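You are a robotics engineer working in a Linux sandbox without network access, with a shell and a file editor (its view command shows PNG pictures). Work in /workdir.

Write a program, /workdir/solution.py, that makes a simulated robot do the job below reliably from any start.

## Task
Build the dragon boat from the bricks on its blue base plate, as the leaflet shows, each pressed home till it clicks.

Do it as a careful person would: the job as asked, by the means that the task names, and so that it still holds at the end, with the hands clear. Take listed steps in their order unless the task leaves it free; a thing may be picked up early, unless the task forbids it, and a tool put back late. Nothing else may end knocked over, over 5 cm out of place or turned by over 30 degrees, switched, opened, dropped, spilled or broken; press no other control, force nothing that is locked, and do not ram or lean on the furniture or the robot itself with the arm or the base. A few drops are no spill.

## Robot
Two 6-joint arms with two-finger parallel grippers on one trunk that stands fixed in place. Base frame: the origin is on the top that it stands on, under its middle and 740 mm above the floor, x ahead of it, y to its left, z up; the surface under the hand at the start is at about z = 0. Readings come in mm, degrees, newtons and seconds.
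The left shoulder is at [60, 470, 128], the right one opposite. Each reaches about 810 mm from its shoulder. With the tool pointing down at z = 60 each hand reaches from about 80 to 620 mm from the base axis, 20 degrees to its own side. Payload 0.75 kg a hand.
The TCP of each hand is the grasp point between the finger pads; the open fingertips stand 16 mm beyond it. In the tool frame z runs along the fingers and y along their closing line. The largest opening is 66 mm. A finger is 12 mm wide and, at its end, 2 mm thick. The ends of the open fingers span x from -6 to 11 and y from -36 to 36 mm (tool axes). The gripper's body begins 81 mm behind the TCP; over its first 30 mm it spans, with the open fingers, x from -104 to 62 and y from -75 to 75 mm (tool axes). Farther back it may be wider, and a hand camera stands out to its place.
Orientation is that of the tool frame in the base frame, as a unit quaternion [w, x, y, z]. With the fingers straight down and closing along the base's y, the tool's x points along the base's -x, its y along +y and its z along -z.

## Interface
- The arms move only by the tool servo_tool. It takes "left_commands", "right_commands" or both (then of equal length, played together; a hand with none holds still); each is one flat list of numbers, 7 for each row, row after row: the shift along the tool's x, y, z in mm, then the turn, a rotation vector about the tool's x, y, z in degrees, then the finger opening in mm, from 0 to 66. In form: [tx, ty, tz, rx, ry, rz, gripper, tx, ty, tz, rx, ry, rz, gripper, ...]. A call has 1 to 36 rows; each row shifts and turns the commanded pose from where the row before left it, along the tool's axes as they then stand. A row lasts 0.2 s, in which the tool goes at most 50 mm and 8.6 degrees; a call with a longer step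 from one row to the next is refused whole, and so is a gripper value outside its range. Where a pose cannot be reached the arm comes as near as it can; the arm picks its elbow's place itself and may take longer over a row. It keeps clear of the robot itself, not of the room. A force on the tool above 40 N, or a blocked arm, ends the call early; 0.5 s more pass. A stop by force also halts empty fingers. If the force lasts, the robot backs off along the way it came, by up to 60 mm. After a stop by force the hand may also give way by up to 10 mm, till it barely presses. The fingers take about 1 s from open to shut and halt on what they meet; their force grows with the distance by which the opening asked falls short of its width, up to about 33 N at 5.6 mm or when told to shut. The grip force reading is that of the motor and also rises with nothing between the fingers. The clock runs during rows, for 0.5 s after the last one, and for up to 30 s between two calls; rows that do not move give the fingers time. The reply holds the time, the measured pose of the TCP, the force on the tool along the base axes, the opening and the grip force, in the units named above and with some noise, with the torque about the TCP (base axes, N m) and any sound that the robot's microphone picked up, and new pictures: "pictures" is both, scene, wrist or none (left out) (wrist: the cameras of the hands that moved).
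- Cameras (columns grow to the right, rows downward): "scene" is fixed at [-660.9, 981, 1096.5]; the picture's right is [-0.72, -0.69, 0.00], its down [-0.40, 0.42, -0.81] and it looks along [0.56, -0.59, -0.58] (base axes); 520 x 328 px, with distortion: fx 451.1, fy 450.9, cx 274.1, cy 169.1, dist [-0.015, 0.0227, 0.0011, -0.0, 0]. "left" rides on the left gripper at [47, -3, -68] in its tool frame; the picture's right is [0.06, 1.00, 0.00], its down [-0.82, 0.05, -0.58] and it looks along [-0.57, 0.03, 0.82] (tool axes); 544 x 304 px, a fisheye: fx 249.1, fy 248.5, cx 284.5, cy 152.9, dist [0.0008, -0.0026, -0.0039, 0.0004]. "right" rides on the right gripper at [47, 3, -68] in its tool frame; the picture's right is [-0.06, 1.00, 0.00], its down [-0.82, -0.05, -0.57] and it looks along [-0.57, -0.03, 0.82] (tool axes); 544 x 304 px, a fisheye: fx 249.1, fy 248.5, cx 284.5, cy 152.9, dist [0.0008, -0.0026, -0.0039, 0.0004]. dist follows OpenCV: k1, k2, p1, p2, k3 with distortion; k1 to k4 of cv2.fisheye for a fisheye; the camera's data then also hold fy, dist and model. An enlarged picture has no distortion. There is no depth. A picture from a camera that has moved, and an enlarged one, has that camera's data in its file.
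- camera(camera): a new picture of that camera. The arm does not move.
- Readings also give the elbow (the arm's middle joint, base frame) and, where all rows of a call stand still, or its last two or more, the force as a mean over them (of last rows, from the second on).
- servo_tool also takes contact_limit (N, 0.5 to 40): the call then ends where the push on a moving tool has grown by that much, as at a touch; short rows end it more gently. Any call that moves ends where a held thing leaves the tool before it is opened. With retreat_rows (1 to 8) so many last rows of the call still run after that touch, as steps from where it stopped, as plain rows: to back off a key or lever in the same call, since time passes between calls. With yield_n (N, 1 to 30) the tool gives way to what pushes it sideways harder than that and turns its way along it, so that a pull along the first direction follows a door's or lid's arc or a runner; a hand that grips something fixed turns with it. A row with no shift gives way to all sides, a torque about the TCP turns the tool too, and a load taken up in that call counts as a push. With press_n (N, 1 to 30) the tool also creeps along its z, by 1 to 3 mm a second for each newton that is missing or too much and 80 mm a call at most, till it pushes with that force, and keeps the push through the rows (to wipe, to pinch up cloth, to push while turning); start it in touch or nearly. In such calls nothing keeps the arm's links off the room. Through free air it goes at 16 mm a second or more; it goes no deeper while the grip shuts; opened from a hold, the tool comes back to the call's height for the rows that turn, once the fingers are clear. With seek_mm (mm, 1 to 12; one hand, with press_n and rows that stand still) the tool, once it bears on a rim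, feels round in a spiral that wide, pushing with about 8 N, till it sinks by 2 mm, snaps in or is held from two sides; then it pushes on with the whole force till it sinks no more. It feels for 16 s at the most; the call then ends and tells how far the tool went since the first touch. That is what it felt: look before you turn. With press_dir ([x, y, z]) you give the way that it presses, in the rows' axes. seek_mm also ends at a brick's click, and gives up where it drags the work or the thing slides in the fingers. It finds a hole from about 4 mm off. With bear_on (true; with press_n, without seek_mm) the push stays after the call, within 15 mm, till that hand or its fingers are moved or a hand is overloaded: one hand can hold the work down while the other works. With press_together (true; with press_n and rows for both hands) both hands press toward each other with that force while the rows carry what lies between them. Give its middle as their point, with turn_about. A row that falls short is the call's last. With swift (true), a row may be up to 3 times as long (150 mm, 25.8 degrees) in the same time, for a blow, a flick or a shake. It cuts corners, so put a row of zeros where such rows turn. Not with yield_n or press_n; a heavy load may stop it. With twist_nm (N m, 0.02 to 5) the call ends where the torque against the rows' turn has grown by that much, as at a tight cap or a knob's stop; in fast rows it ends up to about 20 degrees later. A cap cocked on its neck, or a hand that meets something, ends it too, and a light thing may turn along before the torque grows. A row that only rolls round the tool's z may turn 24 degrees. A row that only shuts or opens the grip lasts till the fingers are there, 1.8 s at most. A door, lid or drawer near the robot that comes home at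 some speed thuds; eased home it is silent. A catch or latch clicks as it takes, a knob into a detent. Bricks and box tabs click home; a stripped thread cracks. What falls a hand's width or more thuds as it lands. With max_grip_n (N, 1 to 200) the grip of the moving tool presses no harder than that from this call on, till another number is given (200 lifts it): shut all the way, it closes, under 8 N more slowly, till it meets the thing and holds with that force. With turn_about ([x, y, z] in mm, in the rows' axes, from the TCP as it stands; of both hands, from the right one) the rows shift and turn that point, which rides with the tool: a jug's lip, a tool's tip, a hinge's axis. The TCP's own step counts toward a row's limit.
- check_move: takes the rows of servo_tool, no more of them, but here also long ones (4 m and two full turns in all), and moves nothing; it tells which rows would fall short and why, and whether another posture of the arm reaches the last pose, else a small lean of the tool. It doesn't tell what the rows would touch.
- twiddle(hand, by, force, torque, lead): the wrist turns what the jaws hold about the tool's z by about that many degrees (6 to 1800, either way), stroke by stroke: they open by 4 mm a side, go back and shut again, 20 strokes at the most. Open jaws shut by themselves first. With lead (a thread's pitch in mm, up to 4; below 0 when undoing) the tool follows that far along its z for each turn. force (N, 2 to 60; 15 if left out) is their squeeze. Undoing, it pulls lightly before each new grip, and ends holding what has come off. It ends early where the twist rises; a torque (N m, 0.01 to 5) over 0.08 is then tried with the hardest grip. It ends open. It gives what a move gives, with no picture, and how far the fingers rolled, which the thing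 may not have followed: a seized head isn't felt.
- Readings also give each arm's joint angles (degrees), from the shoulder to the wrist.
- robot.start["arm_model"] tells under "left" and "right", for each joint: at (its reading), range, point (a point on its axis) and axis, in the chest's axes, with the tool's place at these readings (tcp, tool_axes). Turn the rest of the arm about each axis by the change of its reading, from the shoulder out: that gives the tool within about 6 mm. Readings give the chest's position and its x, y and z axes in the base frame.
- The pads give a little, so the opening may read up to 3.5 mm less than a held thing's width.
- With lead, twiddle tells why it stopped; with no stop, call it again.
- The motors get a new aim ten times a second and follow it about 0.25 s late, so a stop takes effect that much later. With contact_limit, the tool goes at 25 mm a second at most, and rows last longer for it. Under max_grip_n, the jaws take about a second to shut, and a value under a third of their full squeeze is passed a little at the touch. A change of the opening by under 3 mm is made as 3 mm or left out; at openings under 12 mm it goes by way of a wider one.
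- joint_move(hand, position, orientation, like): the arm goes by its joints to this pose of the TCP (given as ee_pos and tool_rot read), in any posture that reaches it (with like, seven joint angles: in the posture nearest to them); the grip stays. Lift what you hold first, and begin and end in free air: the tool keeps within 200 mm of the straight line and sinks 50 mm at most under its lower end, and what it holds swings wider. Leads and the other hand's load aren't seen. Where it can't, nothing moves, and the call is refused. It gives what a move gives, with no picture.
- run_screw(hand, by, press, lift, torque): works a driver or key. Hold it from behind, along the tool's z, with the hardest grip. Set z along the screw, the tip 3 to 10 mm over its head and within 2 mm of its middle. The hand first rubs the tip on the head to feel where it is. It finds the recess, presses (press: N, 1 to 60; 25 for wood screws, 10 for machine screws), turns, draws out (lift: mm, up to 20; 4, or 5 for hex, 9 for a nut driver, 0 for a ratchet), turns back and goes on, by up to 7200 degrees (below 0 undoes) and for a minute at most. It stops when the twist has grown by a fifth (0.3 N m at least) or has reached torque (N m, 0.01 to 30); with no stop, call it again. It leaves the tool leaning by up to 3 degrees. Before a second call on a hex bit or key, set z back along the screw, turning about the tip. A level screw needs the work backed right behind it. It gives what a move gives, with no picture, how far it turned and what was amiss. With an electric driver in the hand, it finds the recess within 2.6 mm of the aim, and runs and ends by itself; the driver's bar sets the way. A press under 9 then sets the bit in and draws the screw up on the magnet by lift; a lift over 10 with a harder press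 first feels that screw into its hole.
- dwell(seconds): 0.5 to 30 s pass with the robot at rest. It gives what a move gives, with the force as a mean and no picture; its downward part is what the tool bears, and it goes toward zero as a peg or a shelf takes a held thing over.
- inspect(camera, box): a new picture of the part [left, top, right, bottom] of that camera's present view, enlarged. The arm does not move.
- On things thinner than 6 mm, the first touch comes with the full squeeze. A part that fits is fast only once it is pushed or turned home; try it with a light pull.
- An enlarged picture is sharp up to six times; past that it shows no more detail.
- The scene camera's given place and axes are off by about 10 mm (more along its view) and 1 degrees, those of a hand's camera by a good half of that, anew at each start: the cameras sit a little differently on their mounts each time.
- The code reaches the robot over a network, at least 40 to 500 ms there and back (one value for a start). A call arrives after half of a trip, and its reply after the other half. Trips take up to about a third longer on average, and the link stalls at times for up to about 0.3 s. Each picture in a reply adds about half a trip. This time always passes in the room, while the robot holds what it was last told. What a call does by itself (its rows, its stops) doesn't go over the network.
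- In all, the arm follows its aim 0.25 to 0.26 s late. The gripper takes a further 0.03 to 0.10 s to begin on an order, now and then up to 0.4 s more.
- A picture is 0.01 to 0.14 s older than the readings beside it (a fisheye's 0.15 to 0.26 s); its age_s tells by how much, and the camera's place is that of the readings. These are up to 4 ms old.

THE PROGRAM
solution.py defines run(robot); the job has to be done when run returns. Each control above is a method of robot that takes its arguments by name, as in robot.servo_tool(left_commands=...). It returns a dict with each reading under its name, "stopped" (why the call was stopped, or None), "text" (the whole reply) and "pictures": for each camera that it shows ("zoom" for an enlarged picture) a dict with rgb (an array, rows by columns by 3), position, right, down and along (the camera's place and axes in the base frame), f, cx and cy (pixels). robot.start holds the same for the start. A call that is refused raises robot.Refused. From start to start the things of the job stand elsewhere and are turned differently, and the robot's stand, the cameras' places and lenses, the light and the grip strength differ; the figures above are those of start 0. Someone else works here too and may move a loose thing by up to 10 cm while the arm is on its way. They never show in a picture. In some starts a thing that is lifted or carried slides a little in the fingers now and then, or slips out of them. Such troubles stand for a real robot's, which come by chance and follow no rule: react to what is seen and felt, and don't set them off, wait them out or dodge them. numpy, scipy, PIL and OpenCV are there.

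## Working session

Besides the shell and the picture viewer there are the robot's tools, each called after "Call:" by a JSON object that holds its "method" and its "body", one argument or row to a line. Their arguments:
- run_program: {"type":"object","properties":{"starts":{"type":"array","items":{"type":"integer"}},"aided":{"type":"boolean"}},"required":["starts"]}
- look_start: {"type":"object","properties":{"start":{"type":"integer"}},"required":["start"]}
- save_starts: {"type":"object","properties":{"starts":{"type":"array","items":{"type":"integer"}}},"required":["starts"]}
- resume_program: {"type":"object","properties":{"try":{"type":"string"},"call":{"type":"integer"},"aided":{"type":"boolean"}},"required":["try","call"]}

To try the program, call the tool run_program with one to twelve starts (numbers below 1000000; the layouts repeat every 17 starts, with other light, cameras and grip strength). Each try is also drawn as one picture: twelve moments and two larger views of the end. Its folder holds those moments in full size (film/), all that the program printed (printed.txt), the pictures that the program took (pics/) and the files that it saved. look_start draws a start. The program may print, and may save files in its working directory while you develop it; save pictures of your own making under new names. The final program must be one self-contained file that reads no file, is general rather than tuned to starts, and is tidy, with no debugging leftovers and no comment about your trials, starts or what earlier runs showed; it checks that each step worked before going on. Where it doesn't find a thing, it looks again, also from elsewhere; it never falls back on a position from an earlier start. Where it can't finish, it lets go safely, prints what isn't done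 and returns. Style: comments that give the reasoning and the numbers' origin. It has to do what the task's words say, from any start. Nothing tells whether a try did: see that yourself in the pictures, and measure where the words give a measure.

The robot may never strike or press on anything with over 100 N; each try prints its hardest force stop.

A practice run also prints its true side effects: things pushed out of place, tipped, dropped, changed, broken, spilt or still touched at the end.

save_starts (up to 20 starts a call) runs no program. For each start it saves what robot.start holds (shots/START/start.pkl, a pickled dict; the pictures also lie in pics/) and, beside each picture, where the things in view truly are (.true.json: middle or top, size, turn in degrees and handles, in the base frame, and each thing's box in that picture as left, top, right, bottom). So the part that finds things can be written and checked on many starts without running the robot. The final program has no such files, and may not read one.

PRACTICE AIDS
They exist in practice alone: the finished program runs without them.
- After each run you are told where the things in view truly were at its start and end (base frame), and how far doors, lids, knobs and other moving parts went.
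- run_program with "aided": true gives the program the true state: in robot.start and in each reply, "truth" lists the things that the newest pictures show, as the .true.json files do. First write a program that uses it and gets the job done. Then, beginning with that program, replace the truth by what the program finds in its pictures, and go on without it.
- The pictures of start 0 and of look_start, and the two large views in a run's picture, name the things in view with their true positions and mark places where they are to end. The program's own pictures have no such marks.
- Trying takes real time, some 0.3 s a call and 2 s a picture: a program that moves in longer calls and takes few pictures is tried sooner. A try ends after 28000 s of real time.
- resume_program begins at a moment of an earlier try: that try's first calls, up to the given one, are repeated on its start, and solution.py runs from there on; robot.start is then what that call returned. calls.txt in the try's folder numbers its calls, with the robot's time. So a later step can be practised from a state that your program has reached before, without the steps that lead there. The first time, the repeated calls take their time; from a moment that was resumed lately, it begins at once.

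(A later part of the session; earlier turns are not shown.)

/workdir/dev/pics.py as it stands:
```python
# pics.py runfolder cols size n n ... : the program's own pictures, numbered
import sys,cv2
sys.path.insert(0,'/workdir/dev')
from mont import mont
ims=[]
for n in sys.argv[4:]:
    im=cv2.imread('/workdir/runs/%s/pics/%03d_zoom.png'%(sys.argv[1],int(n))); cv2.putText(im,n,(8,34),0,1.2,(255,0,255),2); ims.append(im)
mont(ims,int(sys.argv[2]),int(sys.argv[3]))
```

```bash
cd /workdir && cat dev/src/40_arm.py
```

```text
# ---------------------------------------------------------------- the arms
# Link lengths are those of robot.start['arm_model']. The joints are, from the shoulder out:
# azimuth, shoulder, elbow, forearm roll, wrist pitch and tool roll.
UPPER_ARM, FOREARM, HAND = np.array([60.0, 0, 300]), 300.0, 199.6
DOWN = turn(y=180)      # fingers down, closing along y; the camera then looks toward +x
TIP = np.array([3.5, 0, 16])    # middle of the fingertips in the tool frame
PADS = 1.5      # the pads give, so that the opening reads this much less than a held brick's width
# Friction lets a joint rest this far to either side of its aim.
SLACK = np.array([0.2, 0.6, 0.35, 0.13, 0.1, 0.2])
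# N m for each degree between aim and reading, from the force readings during a push.
STIFFNESS = np.array([4.0, 4.5, 3.9, 1.5, 1.4, 1.0])
# N: enough to drop a brick onto its studs, and little enough to slide it there. The force
# reading shows the joints' friction on top of it.
TOUCH, FRICTION = 3.0, 3.0
# Parts of the camera's view to enlarge: far and wide, and close with the fingertips.
WIDE, CLOSE = [145, 0, 425, 10], [165, 0, 405, 190]


def finger_corners(opening, side, back):
    """Corners of a finger's cross-section `back` mm behind its tip, from its outline in pictures."""
    return np.array([[x, side * (opening / 2 + y), TIP[2] - back]
                     for x in (8.1 + 0.25 * back, -1.2 - 0.345 * back)
                     for y in (0.095 * back, 3.0 + 0.32 * back)])


def hand_points(opening):
    """Points on the hand's outside in the tool frame, from pictures that one hand took of the other."""
    points = [[x, side * (opening / 2 + y), TIP[2] - back] for side in (1, -1) for back in range(0, 64, 4)
              for x in np.linspace(-1.2 - 0.45 * back, 8.1 + 0.35 * back, 3) for y in (0.1 * back, 2.5 + 0.44 * back)]
    # The undersides of the fingers' rail, of the hand's camera and of the housing opposite it, each with
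    # 6 mm to spare; then the back of that housing, and the wrist.
    for x, y, z in (((-30, 25), 78, -66), ((25, 62), 15, -67), ((-115, -40), 33, -91),
                    ((-115, 62), 33, -140), ((-45, 45), 33, -200)):
        points += [[a, b, z] for a in np.linspace(*x, 5) for b in np.linspace(-y, y, y // 6 + 1)]
    return np.array(points)


def finger_outline(opening):
    """The edges that outline the two black fingers as their own camera sees them."""
    shape, to_camera = Shape(), unit(np.array([1.0, 0, -1]))
    for side in (1, -1):
        tip, root = finger_corners(opening, side, 0), finger_corners(opening, side, 40)
        for a, b, outside in ((tip[1], root[1], (1, 0, 1)), (tip[2], root[2], (0, -side, 0)),
                              (tip[0], tip[2], (0, -side, 0))):
            shape.add_points(np.linspace(a, b, 14)[1:-1], unit(b - a), to_camera, to_camera, outside)
    return shape


class Mishap(Exception):
    """Something did not go as planned; the step is begun again."""


# A picture that shows nothing usable leaves the arithmetic with empty arrays; that is a mishap too.
MISHAPS = (Mishap, ValueError, IndexError, cv2.error)


class Link:
    """The robot's controls, and a count of the bricks that sit fast, going by what its microphone hears."""

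    def __init__(self, robot):
        self.robot, self.fast = robot, 0

    def call(self, control, **arguments):
        try:
            reply = getattr(self.robot, control)(**arguments)
        except self.robot.Refused as refusal:
            raise Mishap(f'a call was refused ({refusal})') from None
        # A sound is told in the first reply after it, whichever control that is.
        heard = ' '.join(line for line in reply['text'].splitlines() if line.startswith('heard'))
        self.fast += heard.count('click') - heard.count('pop')
        return reply


class Arm:
    """One arm with its gripper and camera. All poses are true ones: the readings corrected
    by `offsets` (errors of the joints' zeros), with the camera at `mount` in the tool frame."""

    def __init__(self, link, side):
        self.link, self.side, self.sign = link, side, 1 if side == 'left' else -1
        self.shoulder = np.array([60.0, 470.0 * self.sign, 128.0])
        self.offsets, self.gains = np.zeros(6), 1 / 255
        self.note(link.robot.start)
        self.aim, self.grip, self.load, self.thrust = self.joints, 66.0, None, 0
        self.mount = self.finger_mount = inverse(self.tool) @ camera_pose(link.robot.start['pictures'][side])

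    def forward(self, joints):
        upper = turn(z=joints[0]) @ turn(y=joints[1])
        return (shift(*self.shoulder) @ upper @ shift(*UPPER_ARM) @ turn(y=joints[2]) @ shift(z=FOREARM)
                @ turn(z=joints[3]) @ turn(y=joints[4]) @ turn(z=joints[5]) @ shift(z=HAND))

    def backward(self, T):
        """Joint angles for a pose, elbow up; the arm is straight where that is out of reach."""
        wrist = T[:3, 3] - HAND * T[:3, 2] - self.shoulder
        far, upper, crook = norm(wrist), norm(UPPER_ARM), np.arctan2(UPPER_ARM[0], UPPER_ARM[2])
        rise = np.arccos(np.clip((upper ** 2 + far ** 2 - FOREARM ** 2) / (2 * upper * far), -1, 1))
        bend = np.arccos(np.clip((far ** 2 - upper ** 2 - FOREARM ** 2) / (2 * upper * FOREARM), -1, 1))
        arm = np.degrees([np.arctan2(wrist[1], wrist[0]), np.arctan2(norm(wrist[:2]), wrist[2]) - rise - crook,
                          bend + crook])
        M = inverse(turn(z=arm[0]) @ turn(y=arm[1] + arm[2])) @ T
        return np.r_[arm, np.degrees([np.arctan2(M[1, 2], M[0, 2]), np.arccos(M[2, 2]),
                                      np.arctan2(M[2, 1], -M[2, 0])])]

    def reaches(self, T, margin=4):
        """Whether the pose keeps that many degrees from the joints' ends, from an elbow so sharp that the arm
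        would meet itself, and from a straight elbow or wrist, where the force readings run wild."""
        joints = self.backward(T) - self.offsets
        return bool(np.all((joints - margin > [-175, -104, 34, -105, 8, -170])
                           & (joints + margin < [175, 70, 153, 105, 126, 170])))

    @property
    def tool(self):
        return self.forward(self.joints + self.offsets)

    @property
    def held(self):
        """The load's pose."""
        return self.tool @ self.load.T

    def note(self, reply):
        """Takes over a reply's readings. The joints are worked out from the pose: that is given to 0.1 mm,
        while the joints' own 0.1 degrees are nearly a millimetre at the hand."""
        w, x, y, z = reply[self.side + '_tool_rot']
        self.joints = self.backward(pose(Rotation.from_quat([x, y, z, w]).as_matrix(), reply[self.side + '_ee_pos']))
        self.opening, self.force = reply[self.side + '_gripper_width'], np.array(reply[self.side + '_wrist_force'])

    def send(self, aims):
        """Plays the joint aims, one a row. Returns why the call was cut short, if it was."""
        # The first may lie more than a row from the last aim, if the arm has fallen short of that.
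        aims = [*np.linspace(self.aim, aims[0], int(np.abs(aims[0] - self.aim).max() / 2.5) + 2)[1:], *aims[1:]]
        for first in range(0, len(aims), 36):
            batch = aims[first:first + 36]
            poses = [self.forward(aim) for aim in (self.aim, *batch)]
            rows = [[*six(inverse(before) @ after), self.grip] for before, after in zip(poses, poses[1:])]
            reply = self.link.call('servo_tool', **{self.side + '_commands': np.ravel(rows).tolist()})
            self.note(reply)
            # After a stop the robot goes on from the measured pose.
            self.aim = self.joints if reply['stopped'] else batch[-1]
            if reply['stopped']:
                return reply['stopped']
        return None

    def line(self, start, goal, speed=150):
        """Poses along the straight way, one for each row, eased in and out; speed in mm/s."""
        change = self.backward(goal) - self.backward(start)
        spin = change[0] - change[5]    # the way round that keeps the tool roll within its range
        tilt = six(turn(z=-spin) @ pose(goal[:3, :3] @ start[:3, :3].T))[3:]
        way = goal[:3, 3] - start[:3, 3]
        # The middle rows are 1.3 times the mean, and must stay under the 8.6 degrees a row may turn.
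        count = int(1.3 * max(norm(way) / (0.2 * speed), (abs(spin) + norm(tilt)) / 6.5)) + 1
        even = np.arange(1, count + 1) / count
        return [shift(*start[:3, 3] + s * way) @ turn(z=s * spin) @ turn(*s * tilt) @ pose(start[:3, :3])
                for s in even - 0.3 * np.sin(2 * np.pi * even) / (2 * np.pi)]

    def lead(self, goal, speed):
        """Aims that lead each joint toward the goal by its slack, and the aims at which it would stay there."""
        path = np.array([self.backward(T) for T in self.line(self.tool, goal, speed)]) - self.offsets
        before, way, aims = self.joints, np.zeros(6), []
        moves = np.abs(path - before).max(0) > 0.03
        for joints, last in zip(path, [before, *path]):
            way = np.where(moves & (np.abs(joints - last) > 0.003), np.sign(joints - last), way)
            aims.append(np.where(moves, joints, before) + way * SLACK)
        return aims, np.where(moves, path[-1], before)

    def play(self, aims):
        stopped = self.send(aims)
        if stopped:
            raise Mishap(stopped)

    def stroke(self, goal, speed):
        """One straight move through free air."""
        before = self.joints
        aims, rest = self.lead(goal, speed)
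        # The still rows let the arm catch up, and come to rest before a picture, which is 0.26 s old at worst.
        self.play(aims + [aims[-1]] * 3 + [rest] * 3)
        # A joint that ends a little off its place was aimed otherwise than reckoned: believe half of that.
        self.aim = rest + 0.5 * np.clip(self.joints - rest, -0.6, 0.6) * (rest != before)

    def move(self, goal, speed=150, within=None):
        """Goes straight to the pose; with `within` (mm) it goes on correcting until it is that near,
        unless it bears on something: then each correction would only press harder."""
        for _ in range(8 if within else 1):
            self.stroke(goal, speed)
            if within and off_by(self.tool, goal) < within or self.force[2] > 14:
                break

    def gearing(self):
        """How the fingertips shift (mm) and turn (degrees) along the base's axes with a degree of each joint."""
        point, undo = apply(self.tool, TIP), inverse(self.tool)
        steps = [self.forward(self.joints + self.offsets + step) @ undo for step in 0.01 * np.eye(6)]
        return np.array([np.r_[apply(step, point) - point, six(step)[3:]] for step in steps]).T / 0.01

    def bend(self, force):
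        """How far each joint's aim must be past its place for the hand to bear straight down with that force.

        Merely aiming lower would also shove sideways, by a third of the force, as the joints give unequally.
        """
        return -force * np.degrees(self.gearing()[2]) / 1000 / STIFFNESS

    def touch_down(self, goal):
        """Goes down to a pose in which the load meets the work, and leaves it bearing lightly."""
        aims, _ = self.lead(goal, 15)
        self.play(aims + [aims[-1] + self.bend(TOUCH)] * 4)
        self.bear(TOUCH + FRICTION)

    def bearing_aim(self):
        """The aim that brings the downward force reading to `thrust`, or to at most 4 N more."""
        return self.aim + self.bend(np.clip(self.force[2], self.thrust, self.thrust + 4) - self.force[2])

    def bear(self, thrust):
        """Bears down with that force, as read, from now on."""
        self.thrust = thrust
        for _ in range(3):
            if self.force[2] < thrust - 1:
                self.play([self.bearing_aim()] * 2)

    def rub(self, way, yaw, afresh):
        """Draws a load that bears lightly by a level shift and turn, at 3 mm/s so that it has time to drop
        onto studs. Only the wrist moves: it has the least friction, and it does not upset the push."""
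        change = np.r_[0, 0, 0, np.linalg.solve(self.gearing()[[0, 1, 5], 3:], [*way, yaw])]
        # A joint that has not followed keeps its lead, up to 0.8 degrees: 5 N is enough for a tower of bricks.
        lead = np.clip(0 if afresh else (self.aim - self.joints) * np.sign(change), SLACK, 0.8)
        start = np.r_[self.bearing_aim()[:3], self.joints[3:]] + np.sign(change) * lead
        self.play(np.linspace(start, start + change, int(norm(way) / 0.6) + 2))

    def push(self, goal, force):
        """Presses straight down to a pose with about that force (N). Returns why it was cut short, if it was."""
        deep = self.backward(goal) - self.offsets + self.bend(force)
        deep[1] += SLACK[1]     # going down is nearly all the shoulder's work
        return self.send([*np.linspace(self.aim, deep, 6)[1:], *[deep] * 3])

    def ease(self):
        """Takes the push off without moving."""
        self.send([*np.linspace(self.aim, self.joints, 4)[1:], self.joints])

        self.grip = opening
        self.send([self.aim] * 5)

    def back_off(self, height=35):
        """Rises from a press, however deep that has left the aim; in free air aim and reading agree again."""
        start = self.forward(self.aim)
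        self.send([self.backward(T) for T in self.line(start, shift(z=height) @ start, 50)])
        self.aim = self.joints

    def outward(self, point):
        """The heading from the shoulder to a point."""
        return np.degrees(np.arctan2(point[1] - self.shoulder[1], point[0] - self.shoulder[0]))

    def viewpoints(self, target, distance, yaw, tilt):
        """Tool poses that put a point in the middle of the wide view, which lies 30 degrees off the
        lens's axis: the pose asked for, then others that lean out or in for want of reach."""
        hand = turn(z=yaw) @ DOWN @ turn(*tilt)
        hand = shift(*-apply(hand @ self.mount @ turn(x=30), [0, 0, distance])) @ hand
        for angle in (0, -10, 10, -20, 20, -30, -40):
            yield flat(*target, self.outward(target)) @ turn(y=angle) @ hand

    def look(self, box, past_fingers=True):
        """An enlarged picture, in which what the fingers and the load cover is marked as not free."""
        picture = Picture(self.link.call('inspect', camera=self.side, box=box)['pictures']['zoom'], self.gains)
        picture.eye = self.tool @ self.mount
        for side in (1, -1) if past_fingers else ():
            corners = np.vstack([finger_corners(self.opening, side, back) for back in (0, 60)])
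            picture.cover(apply(inverse(self.mount), corners))
        if self.load:
            if box is CLOSE:
                self.load.doubts = 0 if self.track_load(picture) else self.load.doubts + 1
            picture.cover(apply(inverse(self.mount) @ self.load.T, self.load.kind.extremes))
        return picture

    def track_load(self, picture):
        """Finds how the load sits in the fingers now; it can slide and turn in the pads' plane only.
        Returns whether it was found."""
        kind, before = self.load.kind, self.load.T
        axes = np.abs(before[:3, :3].T)
        spread = np.r_[axes @ [4, 0.4, 4], axes @ [0.6, 6, 5 if kind.form == 'round' else 0.6]]
        fits = []
        for slides in ([(0, 0, 0)] + [(3 * x, 3 * z, 0) for x, z, _ in SIDEWAYS] + [(0, 0, 5), (0, 0, -5)],
                       itertools.product(range(-12, 13, 4), range(-8, 13, 4), range(-30, 31, 10))):
            for x, z, pitch in slides:
                start = shift(*TIP + [x, 0, z]) @ turn(y=pitch) @ shift(*-TIP) @ before
                T, quality = fit(picture, kind, inverse(self.mount) @ start, spread, (1.8, 1.2, 0.8, 0.5))
                # Where two fit alike, it has not moved.
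                fits.append((quality - 0.03 * min(norm(six(inverse(before) @ self.mount @ T)) / 3, 1), self.mount @ T))
            quality, T = max(fits, key=lambda entry: entry[0])
            if quality > 0.62:
                self.load.T = T
                return True
        return False
```

Call:
{"method": "run_program", "body": {
  "starts": [419705]
}}

```text
start 419705: the program ran to its end; ended at 1952 s after 955 calls; force stops 0; side effects: none; picture: runs/045_start419705/film.png
truly, at the start (base frame, mm): blue base plate middle [161.0, -12.0, 14.0], turned -66.0 degrees; red two-by-four brick middle [314.0, 196.0, 21.0], turned 88.0 degrees; red two-by-two brick middle [298.0, -9.0, 21.0], turned 120.0 degrees; red two-by-four brick middle [298.0, 282.0, 21.0], turned -51.0 degrees; yellow two-by-four brick middle [377.0, -220.0, 21.0], turned -87.0 degrees; yellow two-by-four brick middle [371.0, 76.0, 21.0], turned -91.0 degrees; yellow two-by-four brick middle [274.0, -242.0, 21.0], turned 177.0 degrees; brown two-by-six building plate middle [149.0, -208.0, 13.0], turned 173.0 degrees; brown two-by-six building plate middle [374.0, -89.0, 14.0], turned 90.0 degrees; white two-by-two brick middle [347.0, 369.0, 21.0], turned -162.0 degrees; white two-by-two brick middle [364.0, 167.0, 21.0], turned 107.0 degrees; green two-by-two brick middle [445.0, -84.0, 21.0], turned -143.0 degrees; green two-by-two brick middle [149.0, 240.0, 17.0], turned 132.0 degrees; beige round brick middle [442.0, 40.0, 21.0], turned -98.0 degrees; beige round brick middle [287.0, 46.0, 21.0], turned -165.0 degrees; green two-by-two sloped brick middle [170.0, 299.0, 21.0], turned -11.0 degrees
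truly, at the end (base frame, mm): blue base plate middle [199.0, 3.0, 14.0], turned -90.0 degrees; red two-by-four brick middle [199.0, -45.0, 27.0], turned -90.0 degrees; red two-by-two brick middle [199.0, 3.0, 27.0], turned -90.0 degrees; red two-by-four brick middle [199.0, 51.0, 27.0], turned 90.0 degrees; yellow two-by-four brick middle [199.0, -61.0, 46.0], turned 90.0 degrees; yellow two-by-four brick middle [198.0, 67.0, 46.0], turned 90.0 degrees; yellow two-by-four brick middle [199.0, 3.0, 46.0], turned -90.0 degrees; brown two-by-six building plate middle [199.0, -13.0, 59.0], turned 0.0 degrees; brown two-by-six building plate middle [199.0, 35.0, 59.0], turned 0.0 degrees; white two-by-two brick middle [199.0, 35.0, 72.0], turned 90.0 degrees; white two-by-two brick middle [199.0, -13.0, 72.0], turned -90.0 degrees; green two-by-two brick middle [199.0, -77.0, 66.0], turned 0.0 degrees; green two-by-two brick middle [199.0, -77.0, 85.0], turned -90.0 degrees; beige round brick middle [199.0, -13.0, 91.0], turned 90.0 degrees; beige round brick middle [199.0, 35.0, 91.0], turned -90.0 degrees; green two-by-two sloped brick middle [198.0, 83.0, 85.0], turned -90.0 degrees
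Trying again: stopped in row 6 (left hand): the held thing left the tool; the commanded pose is now the measured one.
The dragon boat is built.
```

```bash
cd /workdir && ls runs/044_start419705/pics | tail -8; cat runs/044_start419705/pics/427_zoom.json; echo; cat runs/044_start419705/pics/433_zoom.json; echo; sed -n 350,395p runs/044_start419705/calls.txt | tr '\n' ';'; echo; grep -n "press right brown" -A26 runs/045_start419705/log.txt | cut -c1-200 | head -70; cat dev/src/50_calibrate.py; ls dev
```

```text
482_zoom.json
482_zoom.png
484_zoom.json
484_zoom.png
487_zoom.json
487_zoom.png
490_zoom.json
490_zoom.png
{"position": [161.2, 37.1, 147.7], "right": [0.1263, 0.992, 0.005], "down": [0.8294, -0.1084, 0.5482], "along": [0.5443, -0.0651, -0.8364], "f": 443.8, "cx": 270.4, "cy": 409.4, "age_s": 0.217}
{"position": [160.6, 34.3, 150.3], "right": [0.1331, 0.9908, 0.0222], "down": [0.8281, -0.1236, 0.5468], "along": [0.5446, -0.0544, -0.8369], "f": 443.8, "cx": 270.4, "cy": 409.4, "age_s": 0.199}
350 764.4 s servo_tool;351 766.6 s servo_tool;352 768.8 s servo_tool;353 768.9 s inspect;354 771.4 s servo_tool;355 773.4 s servo_tool;356 773.5 s inspect;357 776.0 s servo_tool;358 777.9 s servo_tool;359 779.9 s servo_tool;360 780.0 s inspect;361 781.9 s servo_tool;362 784.3 s servo_tool;363 784.4 s inspect;364 787.0 s servo_tool;365 792.8 s servo_tool;366 792.9 s inspect;367 795.4 s servo_tool;368 797.4 s servo_tool;369 797.5 s inspect;370 799.5 s servo_tool;371 799.6 s inspect;372 801.6 s servo_tool;373 803.0 s servo_tool;374 804.4 s servo_tool;375 805.8 s servo_tool;376 808.0 s servo_tool;377 810.2 s servo_tool;378 812.4 s servo_tool;379 812.5 s inspect;380 812.7 s inspect;381 814.3 s servo_tool;382 816.3 s servo_tool;383 818.3 s servo_tool;384 820.3 s servo_tool;385 820.4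 s inspect;386 822.3 s servo_tool;387 827.7 s servo_tool;388 829.7 s servo_tool;389 829.8 s inspect;390 832.3 s servo_tool;391 835.9 s servo_tool;392 838.7 s servo_tool;393 838.8 s inspect;394 842.2 s servo_tool;395 845.8 s servo_tool;
107: 393 press right brown 2x6 plate
108- 396     rel [ 2.3  0.9 30.9  0.4 -0.5 -0.1] hand [ 0.   0.1 -0.8 -0.1  0.2] q 0.92 0.90 plate [194.8   4.7   8.5 -89.7]
109- 400     rel [ 1.3 -0.6  6.6 -0.   0.  -0.2] hand [ 0.   0.1 -0.9 -0.1  0.3] q 0.90 0.92 plate [194.7   4.8   8.8 -89.7]
110- 401    bear 6.0 [0.9 0.1 4.  0.2] [1.9 6.7 9.6]
111- 401    touch F [1.9, 6.7, 9.6]
112- 402     rel [1.1 0.3 4.1 0.2 0.2 0.2] hand [ 0.   0.1 -0.8 -0.1  0.3] q 0.92 0.92 plate [194.7   5.    8.6 -89.7]
113- 402    bear 6.0 [1.1 0.3 4.1 0.2] [1.9 6.7 9.6]
114- 403    rub * [-2.1 -0.5] -> [0.2 0.7 3.3 0.1] lead [ 0.4 -0.4  0.3] F [-0.4 -4.9  5.4]
115- 404    send servo_tool t863 ['heard: click']
116- 404    push 14 F [-1.2, -6.2, 13.9] [ 0.2  0.6  0.  -0. ] fast 7 t863
117- 409   BUILT 7 [-0.  -0.   0.1  0.2  0.1  0.1] fast 7 t870 0.93
118- 409 take right brown 2x6 plate [ 149.3 -207.8    6.7] studs [-0.1  0.   1. ] yaw 174 tilt 8 rel -0
119- 427     held [ 1.   0.  -0.8  0.2  0.2] q 0.82 g 30.8
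120: 427 press right brown 2x6 plate
121- 433     rel [ 2.   1.  28.6 -0.4 -0.9 -0.2] hand [ 1.   0.1 -0.7  0.4  0.6] q 0.91 0.90 plate [196.9   5.8   8.6 -89.8]
122- 435     rel [ 0.3  0.2  7.4 -0.1 -0.2 -0.1] hand [ 1.   0.1 -0.7  0.4  0.8] q 0.92 0.93 plate [196.6   5.5   8.5 -89.8]
123- 439    bear 6.0 [ 1.4 -0.2  3.3  0.1] [1.6 6.2 8.8]
124- 439    touch F [1.6, 6.2, 8.8]
125- 440     rel [-0.  -0.1  3.1 -0.   0.1 -0. ] hand [ 1.   0.1 -0.8  0.5  0.8] q 0.92 0.93 plate [196.4   4.    8.7 -89.7]
126- 441    send servo_tool t937 ['heard: click']
127- 441    push 14 F [0.5, -1.5, 15.1] [-0.3 -0.4  0.   0.1] fast 8 t937
128- 447   BUILT 8 [ 0.  -0.1 -0.1 -0.4  0.  -0. ] fast 8 t947 0.93
129- 447 take left green 2x2 brick [437.8 135.7   6. ] studs [ 0. -0.  1.] yaw -98 tilt 1 rel -0
130- 465     held [ 0.3 -0.  -1.1 -0.1 -0.1] q 0.88 g 30.4
131- 465 press left green 2x2 brick
132- 468     rel [-1.1 -1.  32.1  0.7  0.3 -0.1] hand [ 0.4 -0.  -1.3  0.3 -0.1] q 0.84 0.88 plate [196.4   1.1   8.4 -89.5]
133- 473     rel [ 1.1 -0.6  7.2  0.   0.1  0. ] hand [ 0.5 -0.  -1.3  0.3 -0.1] q 0.85 0.89 plate [196.3   1.5   8.4 -89.7]
134- 474    bear 6.0 [ 0.1 -0.9  3.8  0. ] [-1.5  0.8  5.1]
135- 474    touch F [-1.5, 0.8, 5.1]
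136- 475     rel [ 0.1 -0.9  4.3 -0.  -0.3  0. ] hand [ 0.5 -0.  -1.7 -0.2 -0.1] q 0.87 0.92 plate [196.3   1.4   8.4 -89.7]
137- 475    bear 6.0 [ 0.1 -0.9  4.3  0. ] [-1.5  0.8  5.1]
138- 476    rub * [-0.1  1.9] -> [-0.2 -0.4  3.2  0.2] lead [ 0.3 -0.2 -0. ] F [-2.9  4.   5. ]
139- 477    send servo_tool t1007 ['heard: click']
140- 477    push 14 F [0.5, -0.7, 14.9] [-0.2 -0.3  0.2  0.2] fast 9 t1007
141- 483   BUILT 9 [ 0.1 -0.1  0.2  0.2  0.1  0.2] fast 9 t1017 0.90
142- 483 take left white 2x2 brick [342.2 370.2   8.1] studs [-0.  0.  1.] yaw 18 tilt -1 rel -0
143- 498     held [-0.2  0.   1.8 -0.1  0.1] q 0.87 g 30.4
144- 498 press left white 2x2 brick
145- 500    send servo_tool t1051 ['heard: thud', 'stopped in row 6 (left hand): the held thing left the tool; the commanded pose is now the measured one']
146- 500   !! press_home stopped in row 6 (left hand): the held thing left the tool; the commanded pose is now the measured one


# ---------------------------------------------------------------- calibration

def find_fingers(arm):
    """Sets the camera's mount from where the open fingers show. Returns whether they were found."""
    picture, outline = arm.look(CLOSE, past_fingers=False), finger_outline(arm.opening)
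    given = inverse(arm.mount)
    # The mount may be a centimetre off, and twice that along the view: first seek the shift
    # with which it is darkest just inside the outline.
    guesses = np.mgrid[-17:18:1.2, -17:18:1.2, -30:31:2.5].reshape(3, -1).T
    light = np.log(picture.rgb.max(2) + np.float32(10))
    outside, inside = (picture.sample(light, picture.project(
        apply(given, outline.points + way * outline.bright) + guesses[:, None])) for way in (0.9, -0.9))
    guess = guesses[np.minimum(outside - inside, 0.6).mean(1).argmax()]
    T, quality = fit(picture, outline, shift(*guess) @ given, (3, 3, 3, 0.3, 0.3, 0.3), (1.5, 1, 0.7, 0.5))
    if quality > 0.7:
        arm.mount = arm.finger_mount = inverse(T)
    return quality > 0.7


def balance_colours(arm):
    """Sets the gains of a camera that looks at the mat. Cameras differ by up to a seventh in the ratios
    of their colours, and by two fifths in brightness."""
    picture = arm.look(WIDE)
    rgb = np.float32(picture.rgb[picture.free > 0])
    # The mat fills most of the view, and under any cast it is less colourful than the bricks and the table.
    saturation = np.ptp(rgb, axis=1) / (rgb.max(1) + 1)
    arm.gains = GREY / np.median(rgb[saturation <= np.median(saturation)], 0)


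def solve_arms(arms, series):
    """Finds the joints' zero errors and the cameras' tilts that make all sightings of the plate agree.

    Each series lists (arm, joint readings, plate in the camera's frame) while the plate lay still.
    Returns the plate's pose in the last series and the worst disagreement in mm.
    """
    guesses = [arm.forward(joints + arm.offsets) @ arm.mount @ seen for arm, joints, seen in (s[0] for s in series)]

    def unpack(v):
        parts = dict(zip(arms, v[:24].reshape(2, 12)))
        mounts = {arm: shift(*TIP) @ nudge(p[6:]) @ shift(*-TIP) @ arm.finger_mount for arm, p in parts.items()}
        return parts, mounts, [T @ nudge(w) for T, w in zip(guesses, v[24:].reshape(-1, 6))]

    def misses(v):
        parts, mounts, plates = unpack(v)
        # A sighting is good to 0.4 mm and 0.15 degrees. The plate lies as level as that, unless it
        # hangs over the mat's edge: so a large tilt stops counting.
        gaps = [six(inverse(plate) @ arm.forward(joints + parts[arm][:6]) @ mounts[arm] @ seen)
                for plate, sightings in zip(plates, series) for arm, joints, seen in sightings]
        tilts = np.degrees([T[2, :2] for T in plates]).ravel() / 0.15
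        return np.r_[(gaps / np.repeat([0.4, 0.15], 3)).ravel(), tilts / np.sqrt(1 + (tilts / 3) ** 2),
                     [(T[2, 3] - MAT) / 0.5 for T in plates], v[:24] / np.tile(np.repeat([3, 3, 0.5, 0.7], 3), 2)]

    start = np.r_[arms[0].offsets, np.zeros(6), arms[1].offsets, np.zeros(6 + 6 * len(series))]
    result = least_squares(misses, start)
    parts, mounts, plates = unpack(result.x)
    for arm in arms:
        arm.offsets, arm.mount = parts[arm][:6], mounts[arm]
    return plates[-1], 0.4 * np.abs(result.fun[:6 * sum(map(len, series))]).max()
base.py
debug.py
dims.py
ed.py
ends.py
exp
final_031.py
final_033.py
final_044.py
kin.py
lg.sh
lib.py
mk.sh
mont.py
pics.py
show.py
src
src_020
src_024
src_027
src_028
src_029
src_030
src_031
src_032
src_033
src_034
src_043
sum.py
traj.py
v0.py
```

```bash
cd /workdir && python dev/pics.py 044_start419705 2 760 419 427 428 433
```

```text
(no output)
```

```bash
cd /workdir && cat tmp/w1.py | head -60; cat dev/lib.py; cat dev/src/35_recognise.py | sed -n 100,138p; grep -n "def fit_in_place" -A8 dev/src/*.py
```

```text
import sys,json,cv2,numpy as np
sys.path.insert(0,'/workdir'); sys.path.insert(0,'/workdir/dev')
from solution import *
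from mont import mont
np.set_printoptions(precision=2,suppress=True,linewidth=200)
def pic(n):
    f='/workdir/runs/031_start10006/pics/%03d_zoom'%n
    j=json.load(open(f+'.json')); j['rgb']=cv2.imread(f+'.png')[...,::-1].copy(); return Picture(j)
sc=Scene()
for _ in range(19):
    p=Part(sc.todo[0][0],np.eye(4)); sc.loose.append(p); sc.add_built(p)
slot=sc.todo[0][1]
p=pic(878); best=[]
rng=np.random.default_rng(0)
for _ in range(300):
    T=flat(219,-3,9,-89)@nudge(rng.normal(size=6)*[10,10,10,1,1,3])
    for _ in range(3): T,q=fit_in_place(p,sc.boat,T,(8,8,8,4,4,4))
    best.append((q,T))
q,P=max(best,key=lambda e:e[0]); print(q,six(P))
ims=[];O=None
for n in (875,878,886,907,911,913,925,934,936,938):
    p=pic(n)
    if O is None:
        c=[fit(p,ORANGE,inverse(p.eye)@P@shift(z=6)@slot@nudge(rng.normal(size=6)*[2,2,2,1,1,1]),(4,4,4,2,2,2)) for _ in range(40)]
        O=max(c,key=lambda e:e[1])[0]
    O,qo=fit(p,ORANGE,O,(1,1,1,.5,.5,.5))
    p.cover(apply(O,ORANGE.extremes)); p.free[330:,:215]=0; p.free[330:,390:]=0; p.free[280:,:180]=0;p.free[280:,420:]=0
    for _ in range(2): P,q=fit_in_place(p,sc.boat,P,(5,5,5,3,3,3))
    T=inverse(P)@p.eye@O
    print(n,'%.2f %.2f'%(q,qo),offset(T,slot),six(T@inverse(slot))[3:],six(P))
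    im=cv2.resize(p.rgb[150:450,150:450,::-1].copy(),None,fx=2,fy=2,interpolation=cv2.INTER_CUBIC)
    X=inverse(p.eye)@P
    for u,v in p.project(apply(X,sc.boat.points[visible_edges(p,sc.boat,X)])): cv2.circle(im,(int((u-150+.5)*2),int((v-150+.5)*2)),1,(255,0,255),-1)
    ims.append(im)
mont([ims[i] for i in (1,3,7)],3,520)
import glob,pickle,sys,time,json
exec(''.join(open(f).read() for f in sorted(glob.glob('/workdir/dev/src/[1-8]*.py'))))
sys.path.insert(0,'/workdir/dev')
from mont import mont
np.set_printoptions(precision=2,suppress=True,linewidth=200)
def draw(pic,items,scale=1,crop=None,gamma=0.8):
    im=np.clip((pic.rgb[...,::-1]/255.)**gamma*255,0,255).astype(np.uint8)
    im=cv2.resize(im,None,fx=scale,fy=scale,interpolation=cv2.INTER_CUBIC); allp=[]
    for it in items:
        sh,T=it[:2]; idx=visible_edges(pic,sh,T); uv=(pic.project(apply(T,sh.points[idx]))+0.5)*scale-0.5; allp.append(uv)
        for u in uv: cv2.circle(im,tuple((u*16).astype(int)),10,(255,0,255) if getattr(sh,'colour','')not in('red','blue') else (0,255,255),-1,cv2.LINE_AA,4)
    if crop:
        uv=np.vstack(allp); a=np.maximum(uv.min(0)-crop,0).astype(int); b=(uv.max(0)+crop).astype(int); im=im[a[1]:b[1],a[0]:b[0]]
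    return im
KN={k.name:k for k in KINDS+(BASE,)}
def load(run,n):
    """Picture n of a run, with its record and a Scene as it then was."""
    if run not in METAS: METAS[run]=pickle.load(open('/workdir/runs/%s/meta.pkl'%run,'rb'))
    n=min((k for k in METAS[run] if k>=n),default=max(METAS[run])); m=METAS[run][n]; e=m['eye']
    p=Picture(dict(rgb=cv2.imread('/workdir/runs/%s/p%04d.jpg'%(run,n))[...,::-1].copy(),f=m['f'],cx=m['c'][0],cy=m['c'][1],right=e[:3,0],down=e[:3,1],along=e[:3,2],position=e[:3,3]),m.get('gains',1/np.array([275,255,235])))
    for side in (1,-1): p.cover(apply(inverse(m['mount']),np.vstack([finger_corners(m['opening'],side,b) for b in (0,60)])))
    sc=Scene(); sc.plate=m['plate']; sc.mat=m['mat']; sc.loose=[Part(KN[k],T) for k,T in m['loose']]
    for _ in range(m["built"]): q=Part(sc.todo[0][0],np.eye(4)); sc.loose.append(q); sc.add_built(q)
    return p,m,sc
METAS={}
def show(run,n,scale=1):
    p,m,sc=load(run,n); E=inverse(p.eye)
    items=[(q.kind,E@q.T) for q in sc.loose]+([(sc.boat,E@sc.plate)] if sc.plate is not None else [])
    if m['load'] and m['load'][0] in KN: items.append((KN[m['load'][0]],inverse(m['mount'])@m['load'][1]))
    im=draw(p,items,scale); cv2.putText(im,'%s %d'%(run,n),(5,20),0,0.6,(0,0,255),2); return im


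def in_view(picture, kind, T):
    """The share of a part's outline that the picture takes in."""
    return picture.shows(apply(inverse(picture.eye) @ T, kind.outline)).mean()


def rim_colours(picture, marks):
    """The colours round each mark's rim."""
    return picture.sample(picture.colours, picture.pixels(marks[:, None] + RING * (HOLE_R + STUD_R) / 2))


def recognise(picture, kinds, floor=MAT, known=np.zeros((0, 3))):
    """The upright parts of those kinds that the picture shows whole, as (kind, pose, quality).

    They are sought at about the height `floor`; the studs at the points `known` are passed over.
    """
    height = floor + np.mean([kind.studs[0, 2] for kind in kinds])
    marks = stud_marks(picture, height)
    marks = marks[np.all(norm(marks[:, None] - picture.on_level(picture.pixels(known), height)) > 2.5, axis=1)]
    found = []
    for grid in stud_grids(marks):
        rgb = np.median(rim_colours(picture, marks[list(grid.values())]), (0, 1))
        tried = []
        for kind in kinds:
            for studs, indices in matches(kind, grid) if has_colour(rgb, kind.colour) else []:
                top = pose_from_studs(picture, studs, picture.pixels(marks[indices]), floor) @ shift(*studs.mean(0))
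                # Two studs do not tell how a brick leans about their line, as it does over the mat's edge.
                for tilt in (0, 15, -15) if len(kind.studs) == 2 else (0,):
                    T, quality = fit_in_place(picture, kind, top @ turn(y=tilt) @ shift(*-studs.mean(0)), (10,) * 6)
                    # The end of a long brick fits a short one quite well: so studs left over speak against
                    # a kind, and the longer one wins a tie.
                    merit = quality + 0.3 * len(studs) / len(grid) + len(kind.studs) / 50 - abs(tilt) / 500
                    tried.append((merit, kind, T, quality))
        if tried:
            _, kind, T, quality = max(tried, key=lambda entry: entry[0])
            if quality > 0.5 and in_view(picture, kind, T) > (0.8 if kind is BASE else 0.93):
                found.append((kind, T, quality))
    return found
dev/src/35_recognise.py:96:def fit_in_place(picture, shape, T, spread):
dev/src/35_recognise.py-97-    """`fit` for a pose in the base frame."""
dev/src/35_recognise.py-98-    T, quality = fit(picture, shape, inverse(picture.eye) @ T, spread)
dev/src/35_recognise.py-99-    return picture.eye @ T, quality
dev/src/35_recognise.py-100-
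dev/src/35_recognise.py-101-
dev/src/35_recognise.py-102-def in_view(picture, kind, T):
dev/src/35_recognise.py-103-    """The share of a part's outline that the picture takes in."""
dev/src/35_recognise.py-104-    return picture.shows(apply(inverse(picture.eye) @ T, kind.outline)).mean()
```

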